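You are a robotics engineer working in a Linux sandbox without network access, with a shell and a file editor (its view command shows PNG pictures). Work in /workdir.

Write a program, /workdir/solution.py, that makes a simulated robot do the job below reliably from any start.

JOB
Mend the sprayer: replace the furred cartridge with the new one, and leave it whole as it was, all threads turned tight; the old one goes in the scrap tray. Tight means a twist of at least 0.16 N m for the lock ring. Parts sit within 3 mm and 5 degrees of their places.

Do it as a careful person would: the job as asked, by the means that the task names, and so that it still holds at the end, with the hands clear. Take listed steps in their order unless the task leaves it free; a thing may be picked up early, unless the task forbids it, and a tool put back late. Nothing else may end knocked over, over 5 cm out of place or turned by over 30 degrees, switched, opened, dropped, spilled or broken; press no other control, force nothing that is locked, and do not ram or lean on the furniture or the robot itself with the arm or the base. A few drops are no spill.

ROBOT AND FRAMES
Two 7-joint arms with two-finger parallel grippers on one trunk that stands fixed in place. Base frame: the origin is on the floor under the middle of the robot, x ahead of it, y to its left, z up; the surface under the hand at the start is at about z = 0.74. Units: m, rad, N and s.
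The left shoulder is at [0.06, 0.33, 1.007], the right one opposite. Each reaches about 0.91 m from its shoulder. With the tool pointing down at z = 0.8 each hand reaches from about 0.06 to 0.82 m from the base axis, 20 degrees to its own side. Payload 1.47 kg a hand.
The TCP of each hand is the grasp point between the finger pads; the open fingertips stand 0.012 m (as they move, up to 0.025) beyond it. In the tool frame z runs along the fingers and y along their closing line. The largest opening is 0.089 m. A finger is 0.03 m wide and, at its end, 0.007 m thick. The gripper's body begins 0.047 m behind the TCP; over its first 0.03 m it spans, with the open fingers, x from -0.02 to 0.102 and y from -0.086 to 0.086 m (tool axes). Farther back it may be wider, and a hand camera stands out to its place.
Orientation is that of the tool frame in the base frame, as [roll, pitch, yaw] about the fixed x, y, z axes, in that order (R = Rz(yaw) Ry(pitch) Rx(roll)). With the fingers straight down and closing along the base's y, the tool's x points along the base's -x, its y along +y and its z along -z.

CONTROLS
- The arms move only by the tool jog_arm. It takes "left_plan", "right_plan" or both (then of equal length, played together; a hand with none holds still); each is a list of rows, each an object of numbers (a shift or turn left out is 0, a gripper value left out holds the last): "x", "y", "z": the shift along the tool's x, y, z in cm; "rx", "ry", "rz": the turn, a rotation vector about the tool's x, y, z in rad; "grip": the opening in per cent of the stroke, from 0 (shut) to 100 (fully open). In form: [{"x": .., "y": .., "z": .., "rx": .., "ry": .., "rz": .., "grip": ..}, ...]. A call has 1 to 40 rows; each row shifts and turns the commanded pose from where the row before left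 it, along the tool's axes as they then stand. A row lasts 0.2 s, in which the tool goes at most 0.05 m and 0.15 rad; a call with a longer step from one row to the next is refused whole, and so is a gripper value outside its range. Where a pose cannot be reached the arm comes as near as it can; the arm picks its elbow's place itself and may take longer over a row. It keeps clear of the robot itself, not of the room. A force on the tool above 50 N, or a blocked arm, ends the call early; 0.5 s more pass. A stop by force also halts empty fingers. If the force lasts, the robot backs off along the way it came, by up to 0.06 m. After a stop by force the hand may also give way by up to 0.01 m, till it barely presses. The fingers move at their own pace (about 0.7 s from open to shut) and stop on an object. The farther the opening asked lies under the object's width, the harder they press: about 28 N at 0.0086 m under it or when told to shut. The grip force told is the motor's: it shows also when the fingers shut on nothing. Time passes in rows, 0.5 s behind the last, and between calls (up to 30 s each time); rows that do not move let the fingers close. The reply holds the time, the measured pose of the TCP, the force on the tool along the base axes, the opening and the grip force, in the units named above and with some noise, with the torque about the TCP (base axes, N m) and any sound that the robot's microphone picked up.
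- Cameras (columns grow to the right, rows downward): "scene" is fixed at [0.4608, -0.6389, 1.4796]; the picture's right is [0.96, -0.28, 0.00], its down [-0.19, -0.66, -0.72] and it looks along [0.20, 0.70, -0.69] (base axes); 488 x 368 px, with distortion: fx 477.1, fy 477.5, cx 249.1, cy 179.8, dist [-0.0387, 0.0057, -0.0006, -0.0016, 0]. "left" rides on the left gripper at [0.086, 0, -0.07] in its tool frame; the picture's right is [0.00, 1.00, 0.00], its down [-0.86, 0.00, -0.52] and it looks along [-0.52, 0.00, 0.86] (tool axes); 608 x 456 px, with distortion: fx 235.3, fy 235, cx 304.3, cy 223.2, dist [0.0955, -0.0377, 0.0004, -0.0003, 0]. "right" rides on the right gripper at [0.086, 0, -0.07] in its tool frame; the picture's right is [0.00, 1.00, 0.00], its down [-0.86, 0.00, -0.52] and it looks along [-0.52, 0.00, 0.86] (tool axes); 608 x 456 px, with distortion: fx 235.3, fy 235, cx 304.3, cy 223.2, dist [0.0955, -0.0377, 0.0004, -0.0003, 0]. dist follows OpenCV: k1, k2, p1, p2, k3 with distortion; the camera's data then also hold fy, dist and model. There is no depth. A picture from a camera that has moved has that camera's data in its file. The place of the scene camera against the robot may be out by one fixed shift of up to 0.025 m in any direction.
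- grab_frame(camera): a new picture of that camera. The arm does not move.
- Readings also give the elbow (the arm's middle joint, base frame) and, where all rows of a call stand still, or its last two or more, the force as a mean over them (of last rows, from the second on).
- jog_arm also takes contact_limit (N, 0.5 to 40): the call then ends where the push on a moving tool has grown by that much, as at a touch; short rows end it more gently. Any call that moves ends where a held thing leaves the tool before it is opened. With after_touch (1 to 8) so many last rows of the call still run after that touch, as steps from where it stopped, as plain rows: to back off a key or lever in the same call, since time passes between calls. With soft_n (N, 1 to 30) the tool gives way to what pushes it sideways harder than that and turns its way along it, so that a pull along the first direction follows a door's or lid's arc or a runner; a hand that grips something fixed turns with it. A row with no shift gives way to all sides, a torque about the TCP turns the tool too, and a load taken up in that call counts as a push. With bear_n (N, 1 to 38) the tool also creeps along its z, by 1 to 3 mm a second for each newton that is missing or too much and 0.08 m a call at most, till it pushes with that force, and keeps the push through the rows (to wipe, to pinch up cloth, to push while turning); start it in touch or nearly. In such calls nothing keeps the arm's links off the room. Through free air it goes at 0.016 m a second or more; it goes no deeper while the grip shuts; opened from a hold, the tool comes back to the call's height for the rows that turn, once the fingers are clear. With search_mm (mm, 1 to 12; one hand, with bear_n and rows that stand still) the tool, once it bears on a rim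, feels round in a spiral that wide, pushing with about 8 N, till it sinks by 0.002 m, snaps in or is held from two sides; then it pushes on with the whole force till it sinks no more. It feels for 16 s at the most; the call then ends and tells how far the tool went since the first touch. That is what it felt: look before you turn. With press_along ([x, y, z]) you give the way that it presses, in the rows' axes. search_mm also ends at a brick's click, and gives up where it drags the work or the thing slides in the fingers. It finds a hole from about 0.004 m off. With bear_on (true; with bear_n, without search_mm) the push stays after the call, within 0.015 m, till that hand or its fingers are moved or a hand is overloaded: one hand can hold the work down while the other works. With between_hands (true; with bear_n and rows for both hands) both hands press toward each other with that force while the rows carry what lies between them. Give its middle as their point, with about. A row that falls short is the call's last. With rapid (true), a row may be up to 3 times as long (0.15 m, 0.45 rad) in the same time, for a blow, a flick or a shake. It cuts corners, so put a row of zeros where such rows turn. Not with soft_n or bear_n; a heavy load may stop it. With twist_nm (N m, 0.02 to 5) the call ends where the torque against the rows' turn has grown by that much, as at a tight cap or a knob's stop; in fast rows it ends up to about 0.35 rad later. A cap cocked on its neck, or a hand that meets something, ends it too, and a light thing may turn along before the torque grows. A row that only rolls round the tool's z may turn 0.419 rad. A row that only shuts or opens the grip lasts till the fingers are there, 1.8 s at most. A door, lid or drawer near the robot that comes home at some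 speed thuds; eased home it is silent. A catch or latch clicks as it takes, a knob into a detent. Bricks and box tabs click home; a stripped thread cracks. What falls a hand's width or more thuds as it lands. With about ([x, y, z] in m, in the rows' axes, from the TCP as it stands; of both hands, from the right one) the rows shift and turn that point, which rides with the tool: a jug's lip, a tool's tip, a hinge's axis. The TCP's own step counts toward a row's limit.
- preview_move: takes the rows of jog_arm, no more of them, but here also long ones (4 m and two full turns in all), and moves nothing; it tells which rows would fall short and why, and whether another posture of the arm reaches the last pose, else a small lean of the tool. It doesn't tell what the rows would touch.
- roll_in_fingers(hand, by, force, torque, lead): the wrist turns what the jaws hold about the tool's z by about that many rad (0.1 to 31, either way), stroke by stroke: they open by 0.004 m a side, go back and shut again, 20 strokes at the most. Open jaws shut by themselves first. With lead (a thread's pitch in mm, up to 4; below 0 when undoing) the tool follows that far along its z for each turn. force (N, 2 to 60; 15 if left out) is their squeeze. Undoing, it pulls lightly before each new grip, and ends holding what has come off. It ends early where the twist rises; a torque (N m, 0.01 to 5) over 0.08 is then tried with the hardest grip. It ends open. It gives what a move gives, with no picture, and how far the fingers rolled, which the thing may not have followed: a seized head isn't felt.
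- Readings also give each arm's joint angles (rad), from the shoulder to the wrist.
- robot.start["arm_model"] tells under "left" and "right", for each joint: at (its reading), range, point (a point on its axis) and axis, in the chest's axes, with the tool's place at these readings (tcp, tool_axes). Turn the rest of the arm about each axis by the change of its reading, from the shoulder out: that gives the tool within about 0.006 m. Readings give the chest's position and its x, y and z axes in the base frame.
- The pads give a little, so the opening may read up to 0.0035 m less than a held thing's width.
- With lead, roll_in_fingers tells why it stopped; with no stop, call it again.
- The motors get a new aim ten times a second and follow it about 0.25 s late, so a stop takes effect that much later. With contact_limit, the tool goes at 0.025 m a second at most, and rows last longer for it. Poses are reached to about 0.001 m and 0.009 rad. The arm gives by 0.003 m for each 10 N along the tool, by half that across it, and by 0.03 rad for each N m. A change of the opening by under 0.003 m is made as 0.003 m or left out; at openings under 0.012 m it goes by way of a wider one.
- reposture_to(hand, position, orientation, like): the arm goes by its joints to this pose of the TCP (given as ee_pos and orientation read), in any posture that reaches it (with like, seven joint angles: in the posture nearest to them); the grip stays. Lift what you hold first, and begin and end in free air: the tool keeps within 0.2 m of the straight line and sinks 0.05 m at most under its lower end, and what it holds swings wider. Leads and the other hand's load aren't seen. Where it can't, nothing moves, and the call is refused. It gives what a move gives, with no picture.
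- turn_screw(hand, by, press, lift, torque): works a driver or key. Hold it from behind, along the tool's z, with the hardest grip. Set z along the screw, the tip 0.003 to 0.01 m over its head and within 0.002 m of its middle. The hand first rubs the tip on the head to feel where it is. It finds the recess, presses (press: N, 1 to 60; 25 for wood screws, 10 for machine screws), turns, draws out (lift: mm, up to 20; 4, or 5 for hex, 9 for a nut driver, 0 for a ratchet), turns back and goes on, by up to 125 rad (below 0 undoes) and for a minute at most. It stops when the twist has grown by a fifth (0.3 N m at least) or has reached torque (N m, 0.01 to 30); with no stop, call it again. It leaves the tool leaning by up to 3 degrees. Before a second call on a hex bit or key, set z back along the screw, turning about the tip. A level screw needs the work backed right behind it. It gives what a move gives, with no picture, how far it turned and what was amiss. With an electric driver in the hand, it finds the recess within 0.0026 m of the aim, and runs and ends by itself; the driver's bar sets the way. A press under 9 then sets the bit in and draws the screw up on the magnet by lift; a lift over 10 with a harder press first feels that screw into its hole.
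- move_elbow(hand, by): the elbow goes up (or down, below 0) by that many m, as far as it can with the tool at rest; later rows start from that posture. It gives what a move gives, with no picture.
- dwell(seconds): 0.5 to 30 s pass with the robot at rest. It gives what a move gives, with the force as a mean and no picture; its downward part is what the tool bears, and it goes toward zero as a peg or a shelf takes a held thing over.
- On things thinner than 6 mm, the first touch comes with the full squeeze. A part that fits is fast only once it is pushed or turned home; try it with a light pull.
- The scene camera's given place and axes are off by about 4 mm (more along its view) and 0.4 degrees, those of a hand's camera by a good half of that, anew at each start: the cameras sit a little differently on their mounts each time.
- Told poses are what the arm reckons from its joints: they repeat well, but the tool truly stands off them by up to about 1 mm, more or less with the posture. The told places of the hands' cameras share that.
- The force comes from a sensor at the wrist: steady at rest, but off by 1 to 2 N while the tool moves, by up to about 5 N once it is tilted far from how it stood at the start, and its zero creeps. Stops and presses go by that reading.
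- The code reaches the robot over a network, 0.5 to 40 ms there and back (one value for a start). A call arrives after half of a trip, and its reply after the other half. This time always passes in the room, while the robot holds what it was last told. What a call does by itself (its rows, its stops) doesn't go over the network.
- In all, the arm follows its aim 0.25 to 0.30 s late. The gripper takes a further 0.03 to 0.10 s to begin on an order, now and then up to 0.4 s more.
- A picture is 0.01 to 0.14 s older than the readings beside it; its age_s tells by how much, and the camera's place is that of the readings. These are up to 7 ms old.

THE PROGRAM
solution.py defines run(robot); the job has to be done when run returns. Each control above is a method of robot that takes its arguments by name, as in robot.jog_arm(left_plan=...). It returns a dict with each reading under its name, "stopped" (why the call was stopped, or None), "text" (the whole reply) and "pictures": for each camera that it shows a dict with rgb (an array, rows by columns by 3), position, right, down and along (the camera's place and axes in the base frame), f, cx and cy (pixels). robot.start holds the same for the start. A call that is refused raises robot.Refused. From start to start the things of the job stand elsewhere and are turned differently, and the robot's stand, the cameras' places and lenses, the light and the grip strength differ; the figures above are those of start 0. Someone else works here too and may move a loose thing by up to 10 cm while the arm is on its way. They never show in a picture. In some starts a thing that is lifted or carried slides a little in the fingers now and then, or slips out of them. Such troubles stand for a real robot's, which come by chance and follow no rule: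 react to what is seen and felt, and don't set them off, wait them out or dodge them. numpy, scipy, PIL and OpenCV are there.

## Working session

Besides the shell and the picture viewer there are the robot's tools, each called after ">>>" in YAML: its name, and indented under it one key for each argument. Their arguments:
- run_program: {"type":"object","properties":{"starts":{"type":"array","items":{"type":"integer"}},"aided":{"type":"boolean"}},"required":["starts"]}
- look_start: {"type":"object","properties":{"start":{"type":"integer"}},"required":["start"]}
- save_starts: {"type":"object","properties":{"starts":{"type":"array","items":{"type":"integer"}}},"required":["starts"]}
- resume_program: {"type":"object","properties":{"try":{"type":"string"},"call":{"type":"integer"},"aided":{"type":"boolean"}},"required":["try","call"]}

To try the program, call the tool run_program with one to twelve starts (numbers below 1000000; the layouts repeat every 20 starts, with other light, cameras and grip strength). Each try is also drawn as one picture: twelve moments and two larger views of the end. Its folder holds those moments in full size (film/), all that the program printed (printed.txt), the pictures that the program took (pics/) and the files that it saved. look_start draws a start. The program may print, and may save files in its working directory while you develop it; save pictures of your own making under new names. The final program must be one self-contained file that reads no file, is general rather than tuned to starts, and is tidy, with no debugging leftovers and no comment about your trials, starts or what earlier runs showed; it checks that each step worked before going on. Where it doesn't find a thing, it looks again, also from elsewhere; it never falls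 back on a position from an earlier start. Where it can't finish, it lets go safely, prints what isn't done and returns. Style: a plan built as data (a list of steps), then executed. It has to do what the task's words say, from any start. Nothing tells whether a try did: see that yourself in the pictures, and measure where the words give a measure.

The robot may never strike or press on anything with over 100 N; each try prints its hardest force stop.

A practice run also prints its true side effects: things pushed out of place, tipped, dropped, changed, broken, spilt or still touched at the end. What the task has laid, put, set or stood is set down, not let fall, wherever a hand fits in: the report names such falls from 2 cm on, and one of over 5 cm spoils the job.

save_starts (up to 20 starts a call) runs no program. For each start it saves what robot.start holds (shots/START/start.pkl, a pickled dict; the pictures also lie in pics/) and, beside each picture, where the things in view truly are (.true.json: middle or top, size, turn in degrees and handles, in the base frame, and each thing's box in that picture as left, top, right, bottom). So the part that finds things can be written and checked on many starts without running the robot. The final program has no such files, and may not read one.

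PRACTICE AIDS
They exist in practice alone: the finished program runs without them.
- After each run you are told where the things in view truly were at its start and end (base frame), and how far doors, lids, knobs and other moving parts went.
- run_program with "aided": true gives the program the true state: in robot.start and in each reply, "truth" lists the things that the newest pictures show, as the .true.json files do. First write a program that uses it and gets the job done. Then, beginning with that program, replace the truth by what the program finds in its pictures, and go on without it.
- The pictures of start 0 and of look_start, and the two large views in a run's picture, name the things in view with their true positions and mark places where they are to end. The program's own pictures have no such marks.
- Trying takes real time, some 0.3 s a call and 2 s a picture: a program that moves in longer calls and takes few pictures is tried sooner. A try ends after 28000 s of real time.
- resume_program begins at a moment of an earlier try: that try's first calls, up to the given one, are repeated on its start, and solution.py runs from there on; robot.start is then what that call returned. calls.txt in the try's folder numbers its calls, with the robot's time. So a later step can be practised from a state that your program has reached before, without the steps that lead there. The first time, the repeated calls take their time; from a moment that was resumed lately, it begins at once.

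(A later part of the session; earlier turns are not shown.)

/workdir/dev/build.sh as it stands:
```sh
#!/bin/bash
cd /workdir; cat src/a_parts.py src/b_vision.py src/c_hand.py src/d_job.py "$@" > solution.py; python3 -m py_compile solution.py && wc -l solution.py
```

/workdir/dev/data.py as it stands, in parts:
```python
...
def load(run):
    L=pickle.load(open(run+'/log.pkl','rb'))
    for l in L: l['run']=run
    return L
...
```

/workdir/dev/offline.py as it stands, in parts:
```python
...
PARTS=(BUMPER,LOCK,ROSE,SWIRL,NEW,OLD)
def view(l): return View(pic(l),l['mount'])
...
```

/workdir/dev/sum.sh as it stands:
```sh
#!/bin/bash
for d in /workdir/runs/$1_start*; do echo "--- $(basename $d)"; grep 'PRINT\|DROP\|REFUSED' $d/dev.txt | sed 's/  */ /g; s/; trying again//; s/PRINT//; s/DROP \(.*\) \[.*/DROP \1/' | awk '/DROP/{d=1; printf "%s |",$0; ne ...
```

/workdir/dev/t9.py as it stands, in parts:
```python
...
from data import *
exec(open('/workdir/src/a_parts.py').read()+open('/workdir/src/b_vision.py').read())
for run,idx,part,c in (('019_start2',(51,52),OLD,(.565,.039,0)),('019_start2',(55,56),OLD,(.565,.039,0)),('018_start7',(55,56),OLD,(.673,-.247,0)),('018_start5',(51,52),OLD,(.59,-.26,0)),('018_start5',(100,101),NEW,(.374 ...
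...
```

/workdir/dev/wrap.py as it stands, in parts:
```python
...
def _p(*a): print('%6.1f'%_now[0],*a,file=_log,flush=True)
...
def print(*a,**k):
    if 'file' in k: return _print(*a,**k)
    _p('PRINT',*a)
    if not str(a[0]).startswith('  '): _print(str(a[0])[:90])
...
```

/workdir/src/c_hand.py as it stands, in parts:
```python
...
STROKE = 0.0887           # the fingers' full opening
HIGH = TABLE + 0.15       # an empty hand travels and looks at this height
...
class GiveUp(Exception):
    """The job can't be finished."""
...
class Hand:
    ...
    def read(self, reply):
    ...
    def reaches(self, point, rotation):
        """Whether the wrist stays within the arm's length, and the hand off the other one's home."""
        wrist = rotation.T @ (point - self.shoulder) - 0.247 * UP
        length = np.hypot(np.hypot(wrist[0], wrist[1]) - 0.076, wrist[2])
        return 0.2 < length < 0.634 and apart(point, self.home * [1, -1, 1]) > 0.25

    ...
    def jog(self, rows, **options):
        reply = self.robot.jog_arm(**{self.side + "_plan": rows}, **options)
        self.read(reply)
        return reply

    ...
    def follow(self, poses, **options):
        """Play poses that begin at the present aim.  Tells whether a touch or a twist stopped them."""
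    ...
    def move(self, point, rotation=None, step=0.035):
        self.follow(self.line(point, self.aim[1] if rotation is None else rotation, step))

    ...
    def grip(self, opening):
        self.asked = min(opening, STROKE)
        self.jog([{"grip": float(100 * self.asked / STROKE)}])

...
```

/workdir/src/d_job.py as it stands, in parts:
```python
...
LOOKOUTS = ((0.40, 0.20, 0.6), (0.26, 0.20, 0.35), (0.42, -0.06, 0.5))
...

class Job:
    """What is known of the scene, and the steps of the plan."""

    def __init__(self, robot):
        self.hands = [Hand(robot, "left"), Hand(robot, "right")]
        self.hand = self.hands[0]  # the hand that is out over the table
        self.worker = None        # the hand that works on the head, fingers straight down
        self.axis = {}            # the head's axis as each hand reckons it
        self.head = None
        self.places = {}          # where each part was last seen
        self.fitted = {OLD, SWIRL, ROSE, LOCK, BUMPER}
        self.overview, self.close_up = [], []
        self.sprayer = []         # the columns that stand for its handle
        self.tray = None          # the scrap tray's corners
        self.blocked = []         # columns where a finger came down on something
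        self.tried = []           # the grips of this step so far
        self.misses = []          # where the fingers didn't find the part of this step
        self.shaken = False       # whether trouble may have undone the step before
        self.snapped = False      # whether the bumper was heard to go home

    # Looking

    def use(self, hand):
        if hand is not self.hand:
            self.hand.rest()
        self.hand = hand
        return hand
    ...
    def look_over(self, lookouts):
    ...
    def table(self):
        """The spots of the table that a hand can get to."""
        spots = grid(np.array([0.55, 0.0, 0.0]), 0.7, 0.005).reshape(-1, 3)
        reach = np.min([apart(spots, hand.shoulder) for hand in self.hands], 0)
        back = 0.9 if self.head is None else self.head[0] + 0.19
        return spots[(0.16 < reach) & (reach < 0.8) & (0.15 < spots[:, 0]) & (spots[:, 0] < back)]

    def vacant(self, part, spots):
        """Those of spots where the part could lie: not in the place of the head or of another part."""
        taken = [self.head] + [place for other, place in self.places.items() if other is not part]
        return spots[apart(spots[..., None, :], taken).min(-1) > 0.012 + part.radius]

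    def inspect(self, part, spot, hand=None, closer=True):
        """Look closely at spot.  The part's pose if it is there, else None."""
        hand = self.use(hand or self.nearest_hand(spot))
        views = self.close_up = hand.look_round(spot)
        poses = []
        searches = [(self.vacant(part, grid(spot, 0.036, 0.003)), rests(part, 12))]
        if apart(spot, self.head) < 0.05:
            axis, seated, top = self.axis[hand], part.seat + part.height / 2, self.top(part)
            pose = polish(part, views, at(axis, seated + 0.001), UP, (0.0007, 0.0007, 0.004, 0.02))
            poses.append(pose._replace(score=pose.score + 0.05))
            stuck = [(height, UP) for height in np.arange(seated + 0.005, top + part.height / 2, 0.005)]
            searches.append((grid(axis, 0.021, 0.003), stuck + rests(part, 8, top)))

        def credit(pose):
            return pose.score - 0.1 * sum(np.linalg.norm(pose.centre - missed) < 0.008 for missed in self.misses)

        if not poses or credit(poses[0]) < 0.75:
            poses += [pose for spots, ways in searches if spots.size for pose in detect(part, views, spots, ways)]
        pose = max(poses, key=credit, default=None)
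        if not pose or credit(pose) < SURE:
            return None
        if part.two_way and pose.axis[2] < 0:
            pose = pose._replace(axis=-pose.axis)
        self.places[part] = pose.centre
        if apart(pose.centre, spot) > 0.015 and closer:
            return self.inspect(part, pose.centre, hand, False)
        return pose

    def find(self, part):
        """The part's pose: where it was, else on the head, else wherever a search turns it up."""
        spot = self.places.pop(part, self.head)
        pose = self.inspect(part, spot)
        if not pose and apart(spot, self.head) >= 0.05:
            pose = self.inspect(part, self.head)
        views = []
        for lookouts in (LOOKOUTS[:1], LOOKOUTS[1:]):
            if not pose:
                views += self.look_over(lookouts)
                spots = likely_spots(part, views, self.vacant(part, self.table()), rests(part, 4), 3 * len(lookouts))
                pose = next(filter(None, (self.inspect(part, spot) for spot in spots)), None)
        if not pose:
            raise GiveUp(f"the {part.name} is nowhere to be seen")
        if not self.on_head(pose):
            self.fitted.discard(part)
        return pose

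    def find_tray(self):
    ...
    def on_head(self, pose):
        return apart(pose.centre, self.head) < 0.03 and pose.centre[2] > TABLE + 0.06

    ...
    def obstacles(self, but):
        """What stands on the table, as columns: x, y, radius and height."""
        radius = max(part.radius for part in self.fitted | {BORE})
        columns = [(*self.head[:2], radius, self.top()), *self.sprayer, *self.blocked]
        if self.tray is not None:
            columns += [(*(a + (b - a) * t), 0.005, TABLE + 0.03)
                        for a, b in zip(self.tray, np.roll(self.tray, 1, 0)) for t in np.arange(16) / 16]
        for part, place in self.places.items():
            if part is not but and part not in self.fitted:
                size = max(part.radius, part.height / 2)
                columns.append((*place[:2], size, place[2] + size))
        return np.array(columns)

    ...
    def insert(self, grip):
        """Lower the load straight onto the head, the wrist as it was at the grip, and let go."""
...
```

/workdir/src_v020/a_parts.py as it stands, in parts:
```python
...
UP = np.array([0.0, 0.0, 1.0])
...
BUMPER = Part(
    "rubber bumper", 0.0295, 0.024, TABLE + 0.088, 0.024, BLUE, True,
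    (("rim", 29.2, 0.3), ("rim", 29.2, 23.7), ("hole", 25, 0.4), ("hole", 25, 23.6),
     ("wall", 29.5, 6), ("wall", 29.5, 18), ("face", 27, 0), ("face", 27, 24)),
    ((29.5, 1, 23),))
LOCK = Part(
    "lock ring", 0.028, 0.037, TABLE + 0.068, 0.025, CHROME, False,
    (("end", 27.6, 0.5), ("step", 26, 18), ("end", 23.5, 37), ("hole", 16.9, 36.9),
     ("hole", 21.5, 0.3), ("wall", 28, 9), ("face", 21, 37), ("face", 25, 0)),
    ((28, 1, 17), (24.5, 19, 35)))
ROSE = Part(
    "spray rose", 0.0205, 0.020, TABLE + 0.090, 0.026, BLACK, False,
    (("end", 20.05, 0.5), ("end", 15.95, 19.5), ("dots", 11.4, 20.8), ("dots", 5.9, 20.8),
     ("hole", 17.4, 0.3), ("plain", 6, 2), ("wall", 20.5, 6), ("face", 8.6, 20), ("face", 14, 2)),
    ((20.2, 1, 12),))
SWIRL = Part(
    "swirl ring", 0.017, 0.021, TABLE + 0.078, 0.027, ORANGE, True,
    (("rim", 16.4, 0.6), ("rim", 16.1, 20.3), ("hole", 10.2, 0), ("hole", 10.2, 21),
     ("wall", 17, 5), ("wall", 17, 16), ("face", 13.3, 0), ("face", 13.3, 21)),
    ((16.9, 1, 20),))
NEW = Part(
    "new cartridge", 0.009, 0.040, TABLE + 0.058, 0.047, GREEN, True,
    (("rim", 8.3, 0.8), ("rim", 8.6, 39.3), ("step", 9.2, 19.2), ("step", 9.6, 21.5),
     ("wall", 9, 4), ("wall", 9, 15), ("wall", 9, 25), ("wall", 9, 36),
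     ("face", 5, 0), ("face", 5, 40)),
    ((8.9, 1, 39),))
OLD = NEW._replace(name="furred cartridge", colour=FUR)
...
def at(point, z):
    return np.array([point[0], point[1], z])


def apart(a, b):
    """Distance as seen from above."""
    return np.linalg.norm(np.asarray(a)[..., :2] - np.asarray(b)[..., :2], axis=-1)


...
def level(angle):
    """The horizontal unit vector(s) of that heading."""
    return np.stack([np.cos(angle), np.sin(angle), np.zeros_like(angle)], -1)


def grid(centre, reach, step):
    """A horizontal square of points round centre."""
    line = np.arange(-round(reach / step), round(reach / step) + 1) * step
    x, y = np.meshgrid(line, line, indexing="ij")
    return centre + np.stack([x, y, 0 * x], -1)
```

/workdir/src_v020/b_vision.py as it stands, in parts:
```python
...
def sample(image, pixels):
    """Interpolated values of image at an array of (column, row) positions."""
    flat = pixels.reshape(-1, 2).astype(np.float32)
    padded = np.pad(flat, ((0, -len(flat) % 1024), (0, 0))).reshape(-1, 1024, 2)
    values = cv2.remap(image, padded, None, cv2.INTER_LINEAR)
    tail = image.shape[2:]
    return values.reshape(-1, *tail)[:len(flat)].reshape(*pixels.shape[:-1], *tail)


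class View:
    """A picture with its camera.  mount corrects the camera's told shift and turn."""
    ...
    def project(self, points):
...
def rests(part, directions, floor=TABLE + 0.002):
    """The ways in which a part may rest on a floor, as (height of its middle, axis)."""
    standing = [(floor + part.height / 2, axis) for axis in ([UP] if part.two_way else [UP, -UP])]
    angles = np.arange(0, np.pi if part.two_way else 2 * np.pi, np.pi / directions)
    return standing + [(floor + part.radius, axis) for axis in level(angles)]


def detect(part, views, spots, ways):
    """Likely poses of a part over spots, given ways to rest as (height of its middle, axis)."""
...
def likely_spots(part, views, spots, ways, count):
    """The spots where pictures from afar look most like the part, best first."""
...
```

View /workdir/pics/v.png

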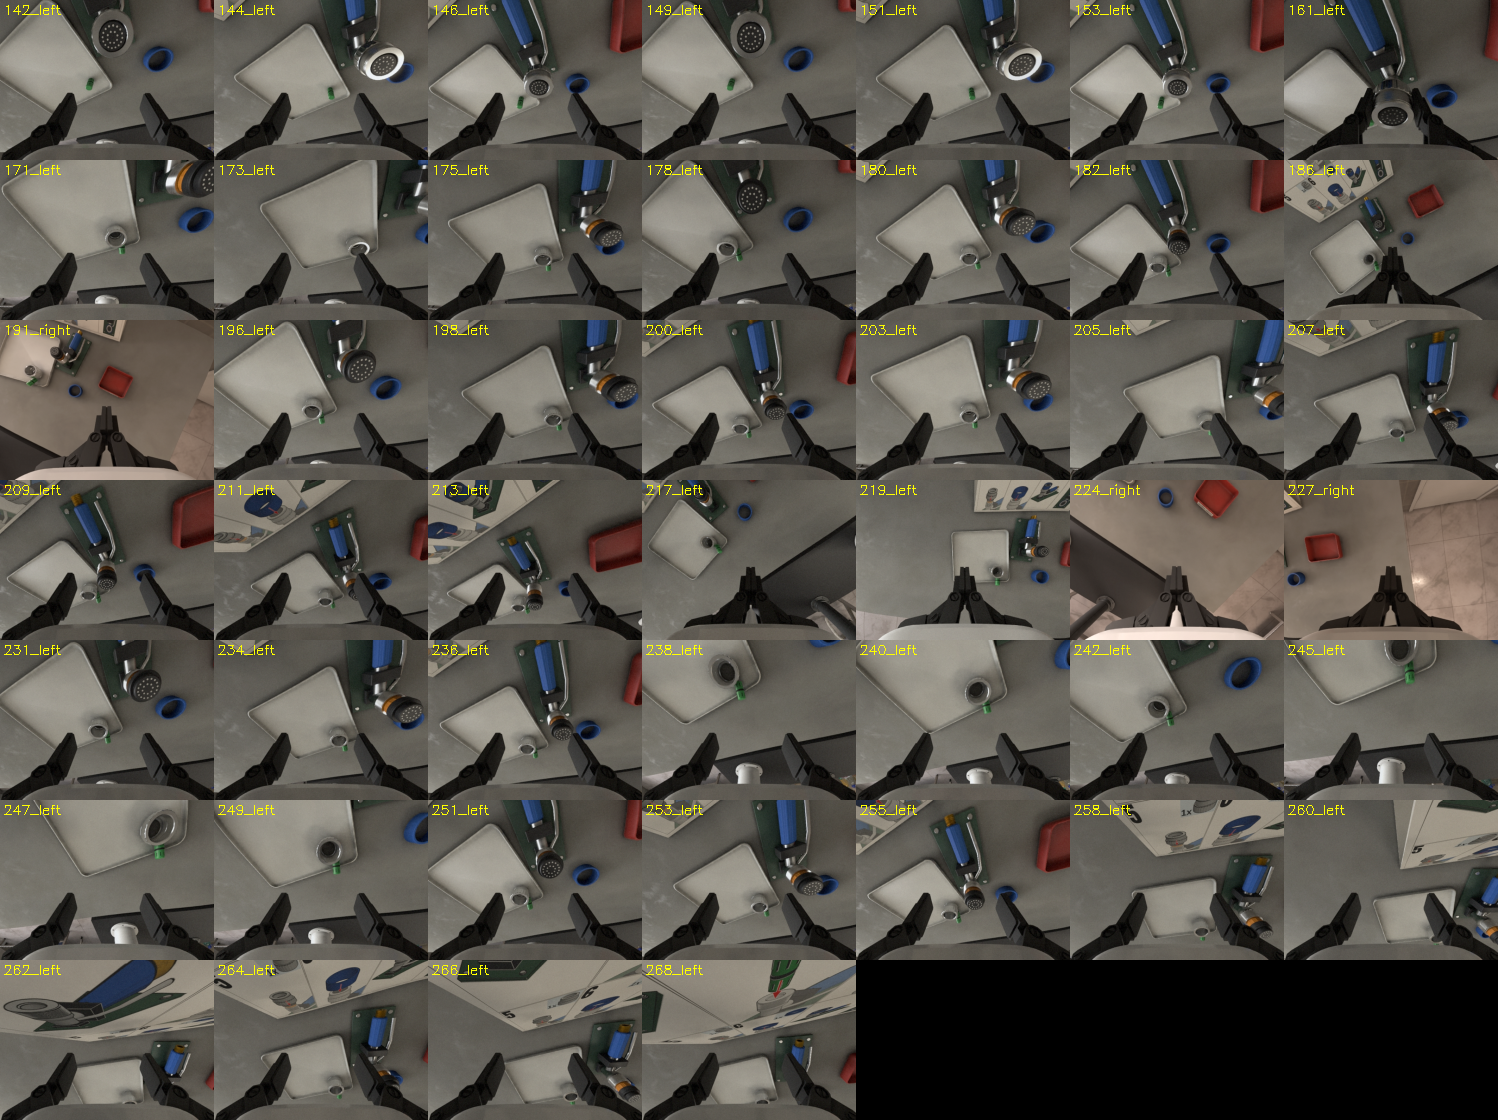

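```bash
cd /workdir && python3 - <<'EOF'
import cv2,numpy as np,json
from scipy.spatial.transform import Rotation
exec(open('src/a_parts.py').read()+open('src/b_vision.py').read())
T=[]
for n in ('153_left','171_left','173_left','175_left','238_left','240_left','245_left','247_left'):
    j=json.load(open(f'runs/027_start119/pics/{n}.json'))
    im=cv2.imread(f'runs/027_start119/pics/{n}.png')
    if n=='153_left': print(j)
    pic=dict(j); pic['rgb']=im[:,:,::-1]; pic['position']=np.array(j['position'])
    v=View(pic,np.zeros(6)); c=v.project(np.array([0.467,0.232,0.762])).astype(int); s=70
    im=np.pad(im,((200,200),(200,200),(0,0)))[c[1]+200-s:c[1]+200+s,c[0]+200-s:c[0]+200+s]
    im=cv2.resize(np.clip((im/255.)**0.8*290,0,255).astype('uint8'),(375,375),interpolation=cv2.INTER_CUBIC); cv2.putText(im,n,(3,14),0,0.45,(0,255,255),1); T.append(im)
cv2.imwrite('pics/v.png',np.vstack([np.hstack(T[:4]),np.hstack(T[4:])]))
EOF
```

```text
{'position': [0.6488, 0.0963, 0.9583], 'right': [-0.3709, -0.9287, -0.0009], 'down': [-0.7946, 0.3169, 0.5179], 'along': [-0.4807, 0.1929, -0.8554], 'f': 235.3, 'cx': 304.3, 'cy': 223.2, 'fy': 235.0, 'dist': [0.0955, -0.0377, 0.0004, -0.0003, 0], 'model': 'radial', 'age_s': 0.044}
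```

View /workdir/pics/v.png

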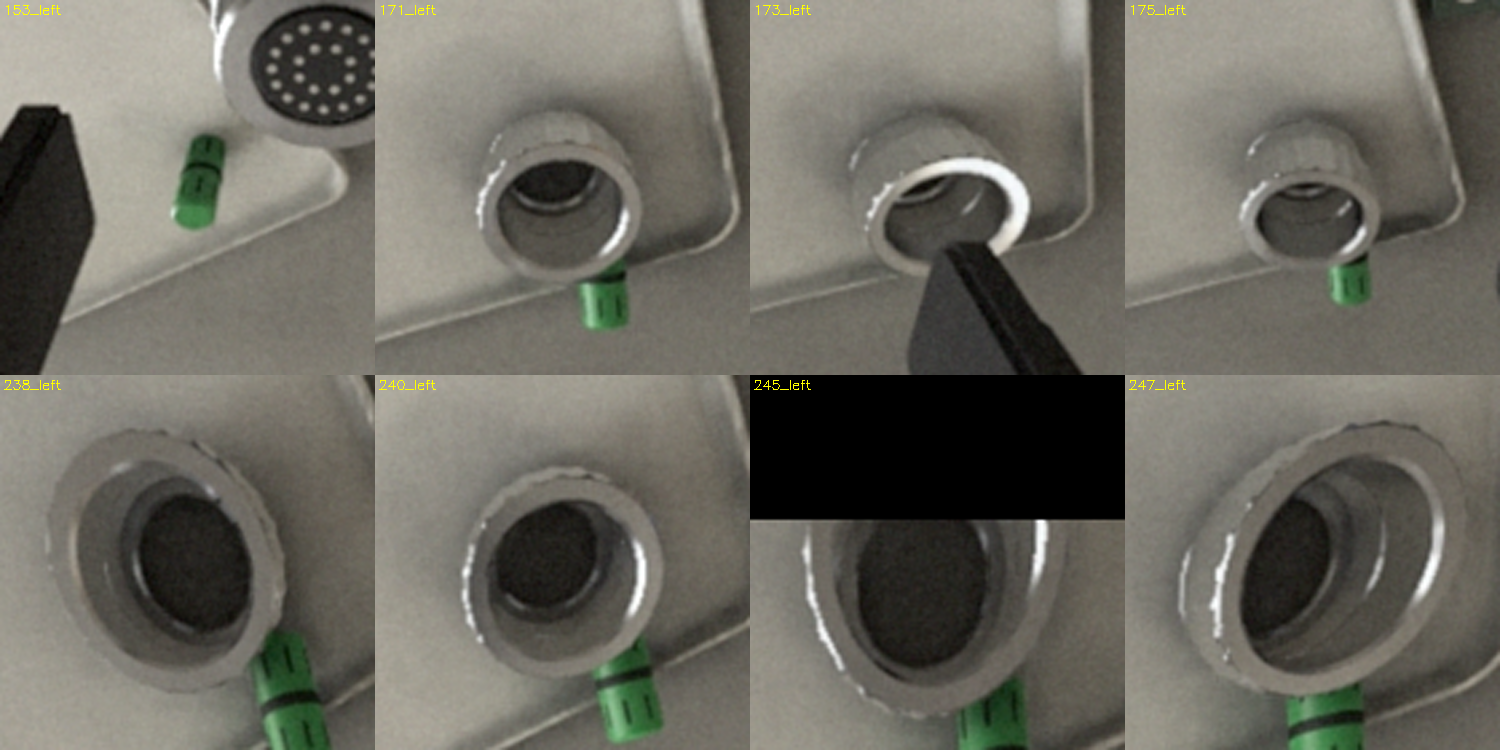

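```bash
cd /workdir && cat dev/data.py | head -30; cat > dev/t12.py <<'EOF'
import json
exec(open('/workdir/dev/offline.py').read())
def V(n):
    j=json.load(open(f'/workdir/runs/027_start119/pics/{n}.json')); j['rgb']=cv2.imread(f'/workdir/runs/027_start119/pics/{n}.png')[:,:,::-1]; j['position']=np.array(j['position'])
    return View(j,np.zeros(6))
views=[V(n) for n in ('171_left','173_left','175_left')]
print([ (np.round(p.centre,3),np.round(p.axis,2),round(p.score,2)) for p in detect(LOCK,views,grid(np.array([0.48,0.22,0]),0.036,0.003),rests(LOCK,12))])
views=[V(n) for n in ('238_left','240_left','242_left')]
print([ (np.round(p.centre,3),np.round(p.axis,2),round(p.score,2)) for p in detect(NEW,views,grid(np.array([0.44,0.22,0]),0.036,0.003),rests(NEW,12))])
EOF
python3 dev/t12.py
cat > dev/t13.py <<'EOF'
# false scores of each part at the place of another loose part
exec(open('/workdir/dev/offline.py').read())
import re,collections,glob,os
from multiprocessing import Pool
def work(run):
    L=load(run); out=[]; seen=set()
    for line in open(f'/workdir/runs/{run}/dev.txt'):
        m=re.search(r'inspect (\d+) \w (\w+ \w+) \[.*?\] \[(.*?)\] lean (\d+)',line)
        if not m: continue
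        i,name,c,ln=int(m[1]),m[2],np.array(m[3].split(),float),int(m[4])
        key=(name,ln//45)
        if c[2]>0.79 or key in seen: continue
        seen.add(key)
        views=[view(l) for l in L[i-2:i+1]]
        for part in PARTS:
            if part.name==name: continue
            p=max(detect(part,views,grid(c,0.021,0.003),rests(part,12)),key=score_of)
            out.append((part.name,name,round(float(p.score),2),run,i))
    return out
runs=[os.path.basename(r) for r in sorted(glob.glob('/workdir/runs/024_start*'))[:6]+sorted(glob.glob('/workdir/runs/025_start*'))[:4]]
with Pool(2) as P: R=sum(P.map(work,runs),[])
D=collections.defaultdict(list)
for a,b,s,*r in R: D[a,b].append((s,*r))
for k,v in sorted(D.items()): print(k,len(v),max(v))
EOF
OMP_NUM_THREADS=1 timeout 560 python3 dev/t13.py
```

```text
import pickle,cv2,numpy as np,glob
np.set_printoptions(precision=2, suppress=True, linewidth=200)
def load(run):
    L=pickle.load(open(run+'/log.pkl','rb'))
    for l in L: l['run']=run
    return L
def pic(l):
    return dict(l['cam'],rgb=cv2.imread(l['run']+'/'+l['file'])[:,:,::-1].copy())
RUNS=sorted(glob.glob('/workdir/runs/015_start*'))+['/workdir/runs/013_start17']
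[(array([0.47, 0.24, 0.76]), array([ 0., -0., -1.]), np.float64(0.59)), (array([0.47, 0.23, 0.76]), array([ 0., -0.,  1.]), np.float64(0.52)), (array([0.45, 0.23, 0.77]), array([-0.98, -0.21, -0.05]), np.float64(0.39)), (array([0.45, 0.23, 0.77]), array([-1.  , -0.01,  0.04]), np.float64(0.41))]
[(array([0.42, 0.22, 0.76]), array([-0., -0.,  1.]), np.float64(0.41)), (array([0.42, 0.22, 0.76]), array([-0.96,  0.25,  0.15]), np.float64(0.37)), (array([0.42, 0.22, 0.75]), array([-0.95,  0.28,  0.14]), np.float64(0.33)), (array([0.42, 0.22, 0.77]), array([ 0.11, -0.17,  0.98]), np.float64(0.4)), (array([0.42, 0.22, 0.76]), array([-0.92,  0.06,  0.39]), np.float64(0.42))]multiprocessing.pool.RemoteTraceback: 
"""
Traceback (most recent call last):
  File "/workdir/dev/t13.py", line 6, in work
    L=load(run); out=[]; seen=set()
  File "/workdir/dev/data.py", line 4, in load
    L=pickle.load(open(run+'/log.pkl','rb'))
                  ~~~~^^^^^^^^^^^^^^^^^^^^^
FileNotFoundError: [Errno 2] No such file or directory: '024_start0/log.pkl'
"""

The above exception was the direct cause of the following exception:

Traceback (most recent call last):
  File "/workdir/dev/t13.py", line 21, in <module>
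    with Pool(2) as P: R=sum(P.map(work,runs),[])
                             ~~~~~^^^^^^^^^^^
FileNotFoundError: [Errno 2] No such file or directory: '024_start0/log.pkl'
```

```bash
cd /workdir && sed -i "s|L=load(run); out|L=load('/workdir/runs/'+run); out|" dev/t13.py && OMP_NUM_THREADS=1 timeout 570 python3 dev/t13.py
```

```text
('furred cartridge', 'lock ring') 9 (0.27, '025_start102', 39)
('furred cartridge', 'new cartridge') 11 (0.2, '024_start11', 80)
('furred cartridge', 'rubber bumper') 10 (0.1, '024_start17', 29)
('furred cartridge', 'spray rose') 8 (0.27, '025_start103', 46)
('furred cartridge', 'swirl ring') 8 (0.32, '024_start18', 56)
('lock ring', 'furred cartridge') 9 (0.22, '024_start17', 80)
('lock ring', 'new cartridge') 11 (0.29, '025_start101', 72)
('lock ring', 'rubber bumper') 10 (0.33, '025_start103', 29)
('lock ring', 'spray rose') 8 (0.42, '024_start18', 49)
('lock ring', 'swirl ring') 8 (0.25, '024_start11', 61)
('new cartridge', 'furred cartridge') 9 (0.16, '025_start103', 69)
('new cartridge', 'lock ring') 9 (0.09, '024_start13', 47)
('new cartridge', 'rubber bumper') 10 (0.09, '024_start18', 29)
('new cartridge', 'spray rose') 8 (0.12, '024_start18', 49)
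('new cartridge', 'swirl ring') 8 (0.17, '025_start103', 53)
('rubber bumper', 'furred cartridge') 9 (0.06, '025_start103', 69)
('rubber bumper', 'lock ring') 9 (0.09, '025_start103', 39)
('rubber bumper', 'new cartridge') 11 (0.09, '024_start18', 82)
('rubber bumper', 'spray rose') 8 (0.1, '024_start18', 49)
('rubber bumper', 'swirl ring') 8 (0.08, '024_start11', 61)
('spray rose', 'furred cartridge') 9 (0.26, '024_start13', 85)
('spray rose', 'lock ring') 9 (0.43, '024_start13', 47)
('spray rose', 'new cartridge') 11 (0.33, '024_start17', 118)
('spray rose', 'rubber bumper') 10 (0.43, '024_start12', 34)
('spray rose', 'swirl ring') 8 (0.22, '025_start101', 53)
('swirl ring', 'furred cartridge') 9 (0.15, '025_start101', 69)
('swirl ring', 'lock ring') 9 (0.11, '025_start101', 39)
('swirl ring', 'new cartridge') 11 (0.09, '024_start18', 79)
('swirl ring', 'rubber bumper') 10 (0.12, '025_start103', 29)
('swirl ring', 'spray rose') 8 (0.15, '025_start100', 46)
```

```bash
cd /workdir && cat dev/ed.py; cp -r src src_v027; python3 - <<'EOF'
import sys; sys.path.insert(0,'dev')
p='src/d_job.py'; s=open(p).read()
def sub(a,b):
    global s
    assert s.count(a)==1,(s.count(a),a); s=s.replace(a,b)
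sub('''    def vacant(self, part, spots):
        """Those of spots where the part could lie: not in the place of the head or of another part."""
        taken = [self.head] + [place for other, place in self.places.items() if other is not part]
        return spots[apart(spots[..., None, :], taken).min(-1) > 0.012 + part.radius]
''','''    def loose(self, but):
        """The other parts that are off the head, and where they were last seen."""
        return {part: place for part, place in self.places.items() if part not in self.fitted | {but}}
''')
sub('''        searches = [(self.vacant(part, grid(spot, 0.036, 0.003)), rests(part, 12))]
''','''        searches = [(clear_of([self.head], part, grid(spot, 0.036, 0.003)), rests(part, 12))]
''')
sub('''            return pose.score - 0.1 * sum(np.linalg.norm(pose.centre - missed) < 0.008 for missed in self.misses)
''','''            missed = sum(np.linalg.norm(pose.centre - place) < 0.008 for place in self.misses)
            taken = any(apart(pose.centre, place) < part.radius for place in self.loose(part).values())
            return pose.score - 0.1 * missed - 0.07 * taken
''')
sub('''        """The part's pose: where it was, else on the head, else wherever a search turns it up."""
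        spot = self.places.pop(part, self.head)
        pose = self.inspect(part, spot)
        if not pose and apart(spot, self.head) >= 0.05:
            pose = self.inspect(part, self.head)
        views = []
        for lookouts in (LOOKOUTS[:1], LOOKOUTS[1:]):
            if not pose:
                views += self.look_over(lookouts)
                spots = likely_spots(part, views, self.vacant(part, self.table()), rests(part, 4), 3 * len(lookouts))
                pose = next(filter(None, (self.inspect(part, spot) for spot in spots)), None)
        if not pose:
            raise GiveUp(f"the {part.name} is nowhere to be seen")
        if not self.on_head(pose):
            self.fitted.discard(part)
        return pose
''','''        """The part's pose, from the first close look that shows it."""
        for spot in self.leads(part):
            if pose := self.inspect(part, spot):
                if not self.on_head(pose):
                    self.fitted.discard(part)
                return pose
        raise GiveUp(f"the {part.name} is nowhere to be seen")
''')
sub('''    def find(self, part):
''','''    def leads(self, part):
        """Where to look for a part: where it was, on the head, all over the table, by the other parts."""
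        last = self.places.pop(part, self.head)
        yield last
        if apart(last, self.head) >= 0.05:
            yield self.head
        views, others = [], list(self.loose(part).values())
        spots = clear_of([self.head, *others], part, self.table())
        for lookouts in (LOOKOUTS[:1], LOOKOUTS[1:]):
            views += self.look_over(lookouts)
            yield from likely_spots(part, views, spots, rests(part, 4), 3 * len(lookouts))
        yield from others

    def find(self, part):
''')
sub('''        for part, place in self.places.items():
            if part is not but and part not in self.fitted:
                size = max(part.radius, part.height / 2)
                columns.append((*place[:2], size, place[2] + size))
''','''        for part, place in self.loose(but).items():
            size = max(part.radius, part.height / 2)
            columns.append((*place[:2], size, place[2] + size))
''')
sub('''class Job:
''','''def clear_of(places, part, spots):
    """Those of spots where the part would keep clear of things at these places."""
    return spots[apart(spots[..., None, :], places).min(-1) > 0.012 + part.radius]


class Job:
''')
sub('''        self.hand = self.hands[0]  # the hand that is out over the table
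        self.worker = None        # the hand that works on the head, fingers straight down
        self.axis = {}            # the head's axis as each hand reckons it
        self.head = None
        self.places = {}          # where each part was last seen
        self.fitted = {OLD, SWIRL, ROSE, LOCK, BUMPER}
        self.overview, self.close_up = [], []
        self.sprayer = []         # the columns that stand for its handle
        self.tray = None          # the scrap tray's corners
        self.blocked = []         # columns where a finger came down on something
        self.tried = []           # the grips of this step so far
        self.misses = []          # where the fingers didn't find the part of this step
        self.shaken = False       # whether trouble may have undone the step before
        self.snapped = False      # whether the bumper was heard to go home
''','''        self.fitted = {OLD, SWIRL, ROSE, LOCK, BUMPER}
        self.hand = self.hands[0]   # the hand that is out over the table
        self.worker = None          # the hand that works on the head, fingers straight down
        self.head = None            # a point on the head's axis
        self.axis = {}              # that point as each hand reckons it
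        self.places = {}            # where each part was last seen
        self.overview = []          # the first views of the whole table
        self.close_up = []          # the last views of a part
        self.sprayer = []           # the columns that stand for its handle
        self.tray = None            # the scrap tray's corners
        self.blocked = []           # columns where a finger came down on something
        self.tried = []             # the grips of this step so far
        self.misses = []            # where the fingers didn't find the part of this step
        self.shaken = False         # whether trouble may have undone the step before
        self.snapped = False        # whether the bumper was heard to go home
''')
open(p,'w').write(s)
EOF
grep -n vacant src/*.py dev/wrap.py; dev/build.sh dev/wrap.py
```

```text
class F:
    def __init__(s,n): s.p='/workdir/src/'+n if '/' not in n else '/workdir/'+n; s.t=open(s.p).read()
    def sub(s,a,b):
        assert s.t.count(a)==1,(s.t.count(a),a); s.t=s.t.replace(a,b); return s
    def span(s,a,z,b):
        i=s.t.index(a); j=s.t.index(z,i) if z else len(s.t); s.t=s.t[:i]+b+s.t[j:]; return s
    def save(s): open(s.p,'w').write(s.t)
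1379 solution.py
```

>>> run_program:
  starts: [119]
  aided: true

```text
start 119: the program ran to its end; ended at 683 s after 451 calls; force stops 0; side effects: none; picture: runs/028_start119/film.png
truly, at the start (base frame, m): new cartridge middle [0.471, 0.226, 0.764], turned -79.0 degrees; spray rose middle [0.57, 0.13, 0.84], turned -90.0 degrees; lock ring middle [0.57, 0.13, 0.827], turned -90.0 degrees; rubber bumper middle [0.57, 0.13, 0.84], turned -90.0 degrees; spray scrap top [0.59, -0.11, 0.744], turned -90.0 degrees; white parts tray middle [0.521, 0.317, 0.746], turned -79.0 degrees; scrap tray middle [0.59, -0.11, 0.755], turned -90.0 degrees
truly, at the end (base frame, m): spray rose middle [0.571, 0.13, 0.84], turned -90.0 degrees; lock ring middle [0.57, 0.13, 0.827], turned 23.0 degrees; rubber bumper middle [0.57, 0.13, 0.84], turned -86.0 degrees; furred cartridge middle [0.59, -0.11, 0.764], turned -109.0 degrees; spray scrap top [0.59, -0.11, 0.744], turned -90.0 degrees; white parts tray middle [0.521, 0.317, 0.746], turned -79.0 degrees
The sprayer is mended.
```

```bash
cd /workdir && cat dev/faults.py dev/cfg.py; cat dev/show.sh
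```

```text
# ---- practice only: let go of a part on the way, as a slip would
import zlib
def FAULTS(robot):
    seed=zlib.crc32(np.round(robot.start['left_ee_pos'],3).tobytes()+robot.start['pictures']['scene']['rgb'][::50,::50].tobytes())
    rnd=np.random.default_rng(seed+SALT)
    todo=[(p,ph) for p,ph in CHOICES]
    rnd.shuffle(todo); todo=todo[:COUNT]
    _p('faults',[(p.name,ph) for p,ph in todo])
    follow=Hand.follow
    def f(s,poses,**o):
        if s.load and sys._getframe(1).f_code.co_name=='carry' and len(poses)>4:
            key=(s.load.part,'in' if _step[0].startswith(('fit','press','tigh')) else 'out')
            if key in todo:
                todo.remove(key); k=int(rnd.integers(1,len(poses)-1))
                follow(s,poses[:k+1]); asked=s.asked
                a,b=poses[k],poses[k+1]; d=100*a[1].T@(b[0]-a[0])*rnd.uniform(0,1)
                if rnd.uniform()<0.5: s.jog([{'ry':float(rnd.uniform(-0.14,0.14)),'rx':float(rnd.uniform(-0.04,0.04))}]*2)
                s.jog([{'x':float(d[0]),'y':float(d[1]),'grip':float(min(100,(s.width+0.012)/STROKE*100))}]*3); s.grip(asked)
                _p('DROP',key[0].name,s.position,'w',s.width)
                s.aim=s.position,s.rotation
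                return follow(s,[s.aim,s.aim])
        return follow(s,poses,**o)
    Hand.follow=f
    pick=Job.pick
    def g(s,part,*a):
        r=pick(s,part,*a); h=s.hand
        if r and (part,'flip') in todo and _step[0].startswith('take'): todo.remove((part,'flip')); h.load=h.load._replace(axis=-h.load.axis); _p('FLIP')
        if r and (part,'aim') in todo and _step[0].startswith('fit'):
            todo.remove((part,'aim')); true=s.axis[h]; s.axis[h]=true+0.003*level(rnd.uniform(0,6.3)); _p('AIM',s.axis[h]-true); undo.append((h,true))
        return r
    Job.pick=g; undo=[]; insert=Job.insert
    def i(s,grip):
        try: insert(s,grip)
        finally:
            while undo: h,t=undo.pop(); s.axis[h]=t
    Job.insert=i
SALT=3; COUNT=4
CHOICES=[(p,ph) for p in (BUMPER,LOCK,ROSE,SWIRL) for ph in ('in','out')]+[(OLD,'out'),(NEW,'in')]*2
#!/bin/bash
# show.sh run from to
awk -v a=$2 -v b=$3 '$1+0>=a && $1+0<=b' /workdir/runs/$1/dev.txt | grep -v ' swing \| stroke \| snug ' | sed 's/  */ /g; s/\[ /\[/g' | cut -c1-${4:-170}
```

```bash
cd /workdir && cat > dev/onto.py <<'EOF'

# ---- practice only: let go of a part over another loose part
import zlib
def FAULTS(robot):
    seed=zlib.crc32(np.round(robot.start['left_ee_pos'],3).tobytes()+robot.start['pictures']['scene']['rgb'][::50,::50].tobytes())
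    rnd=np.random.default_rng(seed+1)
    todo=[(LOCK,'out'),(ROSE,'out'),(SWIRL,'out'),(OLD,'out'),(NEW,'in'),(SWIRL,'in'),(ROSE,'in'),(LOCK,'in')]
    todo=[todo[i] for i in rnd.permutation(len(todo))[:2]]
    _p('faults',[(p.name,ph) for p,ph in todo])
    carry=Job.carry
    def f(j,spot,R):
        s=j.hand; key=(s.load.part,'in' if _step[0].startswith(('fit','press','tigh')) else 'out')
        others={p:c for p,c in j.loose(s.load.part).items() if p is not OLD}
        if key not in todo or not others: return carry(j,spot,R)
        todo.remove(key); other=list(others)[rnd.integers(len(others))]
        where=others[other]+rnd.uniform(0,0.03)*level(rnd.uniform(0,6.3))
        if not s.reaches(at(where,HIGH),s.aim[1]): return carry(j,spot,R)
        carry(j,where,s.aim[1]); s.move(s.aim[0]+UP*rnd.uniform(0,0.03)); asked=s.asked
        s.jog([{'grip':float(min(100,(s.width+0.012)/STROKE*100))}]*3); s.grip(asked)
        _p('DROP',key[0].name,'onto',other.name,s.position,'w',s.width)
        s.aim=s.position,s.rotation
        s.follow([s.aim,s.aim])
    Job.carry=f
EOF
dev/build.sh dev/wrap.py dev/onto.py
```

```text
1402 solution.py
```

>>> run_program:
  starts: [0,2,4,7,9,11,14,19]
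  aided: true

```text
start 0: the program ran to its end; ended at 1313 s after 793 calls; force stops 0; side effects: none; picture: runs/029_start0/film.png
truly, at the start (base frame, m): new cartridge middle [0.518, 0.165, 0.764], turned -97.0 degrees; spray rose middle [0.62, 0.03, 0.84], turned -90.0 degrees; lock ring middle [0.62, 0.03, 0.827], turned -90.0 degrees; rubber bumper middle [0.62, 0.03, 0.84], turned -90.0 degrees; spray scrap top [0.64, -0.21, 0.744], turned -90.0 degrees; white parts tray middle [0.593, 0.236, 0.746], turned -97.0 degrees; scrap tray middle [0.64, -0.21, 0.755], turned -90.0 degrees
truly, at the end (base frame, m): spray rose middle [0.62, 0.03, 0.84], turned 33.0 degrees; lock ring middle [0.62, 0.03, 0.827], turned -8.0 degrees; rubber bumper middle [0.62, 0.03, 0.84], turned -68.0 degrees; furred cartridge middle [0.64, -0.21, 0.764], turned -111.0 degrees; spray scrap top [0.64, -0.21, 0.744], turned -90.0 degrees; white parts tray middle [0.527, 0.173, 0.756], turned -87.0 degrees; scrap tray middle [0.64, -0.21, 0.755], turned -90.0 degrees
The sprayer is mended.

start 2: the program ran to its end; ended at 918 s after 579 calls; force stops 0; side effects: none; picture: runs/029_start2/film.png
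truly, at the start (base frame, m): new cartridge middle [0.516, 0.374, 0.764], turned -81.0 degrees; spray rose middle [0.57, 0.18, 0.84], turned -90.0 degrees; lock ring middle [0.57, 0.18, 0.827], turned -90.0 degrees; rubber bumper middle [0.57, 0.18, 0.84], turned -90.0 degrees; spray scrap top [0.59, -0.06, 0.744], turned -90.0 degrees; scrap tray middle [0.59, -0.06, 0.755], turned -90.0 degrees
truly, at the end (base frame, m): spray rose middle [0.571, 0.18, 0.84], turned -93.0 degrees; lock ring middle [0.57, 0.18, 0.827], turned 13.0 degrees; rubber bumper middle [0.57, 0.18, 0.84], turned -89.0 degrees; furred cartridge middle [0.592, -0.058, 0.764], turned -112.0 degrees; spray scrap top [0.59, -0.06, 0.744], turned -90.0 degrees; white parts tray middle [0.569, 0.463, 0.746], turned -82.0 degrees
The sprayer is mended.

start 4: the program ran to its end; ended at 871 s after 547 calls; force stops 0; side effects: none; picture: runs/029_start4/film.png
truly, at the start (base frame, m): new cartridge middle [0.54, 0.255, 0.764], turned -71.0 degrees; spray rose middle [0.57, 0.13, 0.84], turned -90.0 degrees; lock ring middle [0.57, 0.13, 0.827], turned -90.0 degrees; rubber bumper middle [0.57, 0.13, 0.84], turned -90.0 degrees; spray scrap top [0.59, -0.11, 0.744], turned -90.0 degrees; white parts tray middle [0.576, 0.352, 0.746], turned -71.0 degrees; scrap tray middle [0.59, -0.11, 0.755], turned -90.0 degrees
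truly, at the end (base frame, m): swirl ring middle [0.57, 0.13, 0.829], turned 144.0 degrees; spray rose middle [0.57, 0.13, 0.84], turned -90.0 degrees; lock ring middle [0.439, 0.066, 0.782], turned -169.0 degrees; rubber bumper middle [0.45, 0.059, 0.752], turned -103.0 degrees; furred cartridge middle [0.591, -0.11, 0.764], turned -108.0 degrees; spray scrap top [0.591, -0.11, 0.744], turned -90.0 degrees; white parts tray middle [0.576, 0.352, 0.746], turned -71.0 degrees
Stopped: the lock ring is nowhere to be seen.  Not done: fit the lock ring; tighten the lo

start 7: the program ran to its end; ended at 1354 s after 824 calls; force stops 0; side effects: none; picture: runs/029_start7/film.png
truly, at the start (base frame, m): new cartridge middle [0.613, 0.191, 0.764], turned -114.0 degrees; spray rose middle [0.67, -0.02, 0.84], turned -90.0 degrees; lock ring middle [0.67, -0.02, 0.827], turned -90.0 degrees; rubber bumper middle [0.67, -0.02, 0.84], turned -90.0 degrees; spray scrap top [0.69, -0.26, 0.744], turned -90.0 degrees; scrap tray middle [0.69, -0.26, 0.755], turned -90.0 degrees
truly, at the end (base frame, m): spray rose middle [0.67, -0.02, 0.84], turned -90.0 degrees; lock ring middle [0.67, -0.02, 0.827], turned 29.0 degrees; rubber bumper middle [0.67, -0.02, 0.84], turned -97.0 degrees; furred cartridge middle [0.69, -0.259, 0.764], turned -111.0 degrees; spray scrap top [0.69, -0.26, 0.744], turned -90.0 degrees
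The sprayer is mended.

start 9: the program ran to its end; ended at 461 s after 258 calls; force stops 0; side effects: none; picture: runs/029_start9/film.png
truly, at the start (base frame, m): new cartridge middle [0.545, 0.18, 0.764], turned -90.0 degrees; spray rose middle [0.57, -0.02, 0.84], turned -90.0 degrees; lock ring middle [0.57, -0.02, 0.827], turned -90.0 degrees; rubber bumper middle [0.57, -0.02, 0.84], turned -90.0 degrees; spray scrap top [0.59, -0.26, 0.744], turned -90.0 degrees; scrap tray middle [0.59, -0.26, 0.755], turned -90.0 degrees; white parts tray middle [0.61, 0.26, 0.746], turned -90.0 degrees
truly, at the end (base frame, m): new cartridge middle [0.533, 0.19, 0.764], turned -159.0 degrees; swirl ring middle [0.57, -0.02, 0.828], turned -90.0 degrees; spray rose middle [0.569, -0.02, 0.84], turned -90.0 degrees; lock ring middle [0.535, 0.155, 0.772], turned 150.0 degrees; rubber bumper middle [0.471, -0.1, 0.752], turned -102.0 degrees; spray scrap top [0.59, -0.26, 0.744], turned -90.0 degrees; scrap tray middle [0.59, -0.26, 0.755], turned -90.0 degrees; white parts tray middle [0.61, 0.26, 0.746], turned -90.0 degrees
Stopped: the lock ring is nowhere to be seen.  Not done: take off the lock ring; take off

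start 11: the program ran to its end; ended at 765 s after 512 calls; force stops 0; side effects: none; picture: runs/029_start11/film.png
truly, at the start (base frame, m): new cartridge middle [0.514, 0.161, 0.764], turned -71.0 degrees; spray rose middle [0.57, -0.02, 0.84], turned -90.0 degrees; lock ring middle [0.57, -0.02, 0.827], turned -90.0 degrees; rubber bumper middle [0.57, -0.02, 0.84], turned -90.0 degrees; spray scrap top [0.59, -0.26, 0.744], turned -90.0 degrees; scrap tray middle [0.59, -0.26, 0.755], turned -90.0 degrees; white parts tray middle [0.548, 0.258, 0.746], turned -71.0 degrees
truly, at the end (base frame, m): new cartridge middle [0.571, -0.02, 0.818], turned -85.0 degrees; swirl ring middle [0.57, -0.02, 0.829], turned -90.0 degrees; spray rose middle [0.466, -0.099, 0.75], turned -63.0 degrees; lock ring middle [0.43, 0.03, 0.758], turned -163.0 degrees; rubber bumper middle [0.469, -0.1, 0.752], turned -103.0 degrees; furred cartridge middle [0.588, -0.262, 0.753], turned 45.0 degrees; spray scrap top [0.59, -0.26, 0.744], turned -90.0 degrees; white parts tray middle [0.548, 0.258, 0.746], turned -71.0 degrees; scrap tray middle [0.59, -0.26, 0.755], turned -90.0 degrees
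Stopped: too many tries.  Not done: fit the spray rose; fit the lock ring; tighten the loc

start 14: the program ran to its end; ended at 1080 s after 672 calls; force stops 0; side effects: none; picture: runs/029_start14/film.png
truly, at the start (base frame, m): new cartridge middle [0.479, 0.184, 0.764], turned -92.0 degrees; spray rose middle [0.62, 0.03, 0.84], turned -90.0 degrees; lock ring middle [0.62, 0.03, 0.827], turned -90.0 degrees; rubber bumper middle [0.62, 0.03, 0.84], turned -90.0 degrees; spray scrap top [0.64, -0.21, 0.744], turned -90.0 degrees; scrap tray middle [0.64, -0.21, 0.755], turned -90.0 degrees; white parts tray middle [0.548, 0.262, 0.746], turned -92.0 degrees
truly, at the end (base frame, m): spray rose middle [0.62, 0.03, 0.84], turned -89.0 degrees; lock ring middle [0.62, 0.03, 0.827], turned -26.0 degrees; rubber bumper middle [0.62, 0.03, 0.84], turned -81.0 degrees; furred cartridge middle [0.64, -0.208, 0.764], turned -111.0 degrees; spray scrap top [0.64, -0.21, 0.744], turned -90.0 degrees; white parts tray middle [0.548, 0.262, 0.746], turned -92.0 degrees; scrap tray middle [0.64, -0.21, 0.755], turned -90.0 degrees
The sprayer is mended.

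start 19: the program ran to its end; ended at 1111 s after 672 calls; force stops 0; side effects: spray bumper is still touched; picture: runs/029_start19/film.png
truly, at the start (base frame, m): new cartridge middle [0.471, 0.226, 0.764], turned -79.0 degrees; spray rose middle [0.57, 0.13, 0.84], turned -90.0 degrees; lock ring middle [0.57, 0.13, 0.827], turned -90.0 degrees; rubber bumper middle [0.57, 0.13, 0.84], turned -90.0 degrees; spray scrap top [0.59, -0.11, 0.744], turned -90.0 degrees; white parts tray middle [0.521, 0.317, 0.746], turned -79.0 degrees; scrap tray middle [0.59, -0.11, 0.755], turned -90.0 degrees
truly, at the end (base frame, m): spray rose middle [0.57, 0.13, 0.84], turned 121.0 degrees; lock ring middle [0.57, 0.13, 0.827], turned 53.0 degrees; rubber bumper middle [0.094, -0.005, 0.752], turned -113.0 degrees; furred cartridge middle [0.59, -0.109, 0.764], turned -109.0 degrees; spray scrap top [0.59, -0.11, 0.744], turned -90.0 degrees; white parts tray middle [0.532, 0.313, 0.746], turned -79.0 degrees
Stopped: the rubber bumper is nowhere to be seen.  Not done: fit the rubber bumper; press
```

```bash
cd /workdir && dev/sum.sh 029; for s in 9 19 0; do echo "=== $s"; grep -n DROP runs/029_start$s/dev.txt; done
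```

```text
--- 029_start0
 246.2 DROP lock ring onto new cartridge | 299.2 DROP spray rose onto new cartridge | 694.5  the left hand didn't get there: stopped in row 3 (left hand): the held thing left the tool; the comman | 728.1  the fingers missed the spray rose |1313.2  The sprayer is mended. |
--- 029_start11
 111.7  the rubber bumper slipped out of the fingers | 275.5 DROP spray rose onto rubber bumper | 386.0 DROP furred cartridge onto rubber bumper | 570.5  the fingers missed the spray rose | 611.0  the fingers missed the spray rose | 653.3  the fingers missed the spray rose | 695.0  the fingers missed the spray rose | 736.2  the fingers missed the spray rose | 755.8  Stopped: too many tries. Not done: fit the spray rose; fit the lock ring; tighten the lock ring; fit t |
--- 029_start14
 442.4 DROP new cartridge onto spray rose | 619.4 DROP lock ring onto rubber bumper |1080.1  The sprayer is mended. |
--- 029_start19
 275.7 DROP spray rose onto lock ring | 657.6 DROP lock ring onto rubber bumper |1099.2  Stopped: the rubber bumper is nowhere to be seen. Not done: fit the rubber bumper; press the rubber bu |
--- 029_start2
 256.1 DROP lock ring onto new cartridge | 425.9 DROP furred cartridge onto rubber bumper | 918.0  The sprayer is mended. |
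--- 029_start4
 317.0 DROP swirl ring onto rubber bumper | 475.2  the fingers came down on something by the swirl ring | 671.9 DROP lock ring onto rubber bumper | 856.3  Stopped: the lock ring is nowhere to be seen. Not done: fit the lock ring; tighten the lock ring; fit  |
--- 029_start7
 459.2 DROP swirl ring onto lock ring | 600.8 DROP lock ring onto rubber bumper |1221.1  the right hand didn't get there: out of reach |1245.0  the right hand didn't get there: out of reach |1250.3  the right hand didn't get there: out of reach |1255.4  the right hand didn't get there: out of reach |1353.7  The sprayer is mended. |
--- 029_start9
 238.8 DROP lock ring onto new cartridge | 446.2  Stopped: the lock ring is nowhere to be seen. Not done: take off the lock ring; take off the spray ros |
=== 9
31: 238.8 DROP lock ring onto new cartridge [0.5462 0.157  0.8229] w 0.0195
=== 19
40: 275.7 DROP spray rose onto lock ring [0.579  0.2537 0.8479] w 0.0
105: 657.6 DROP lock ring onto rubber bumper [0.4766 0.0357 0.8419] w 0.0
=== 0
31: 246.2 DROP lock ring onto new cartridge [0.506  0.1763 0.8265] w 0.0
43: 299.2 DROP spray rose onto new cartridge [0.5187 0.1491 0.8573] w 0.0
```

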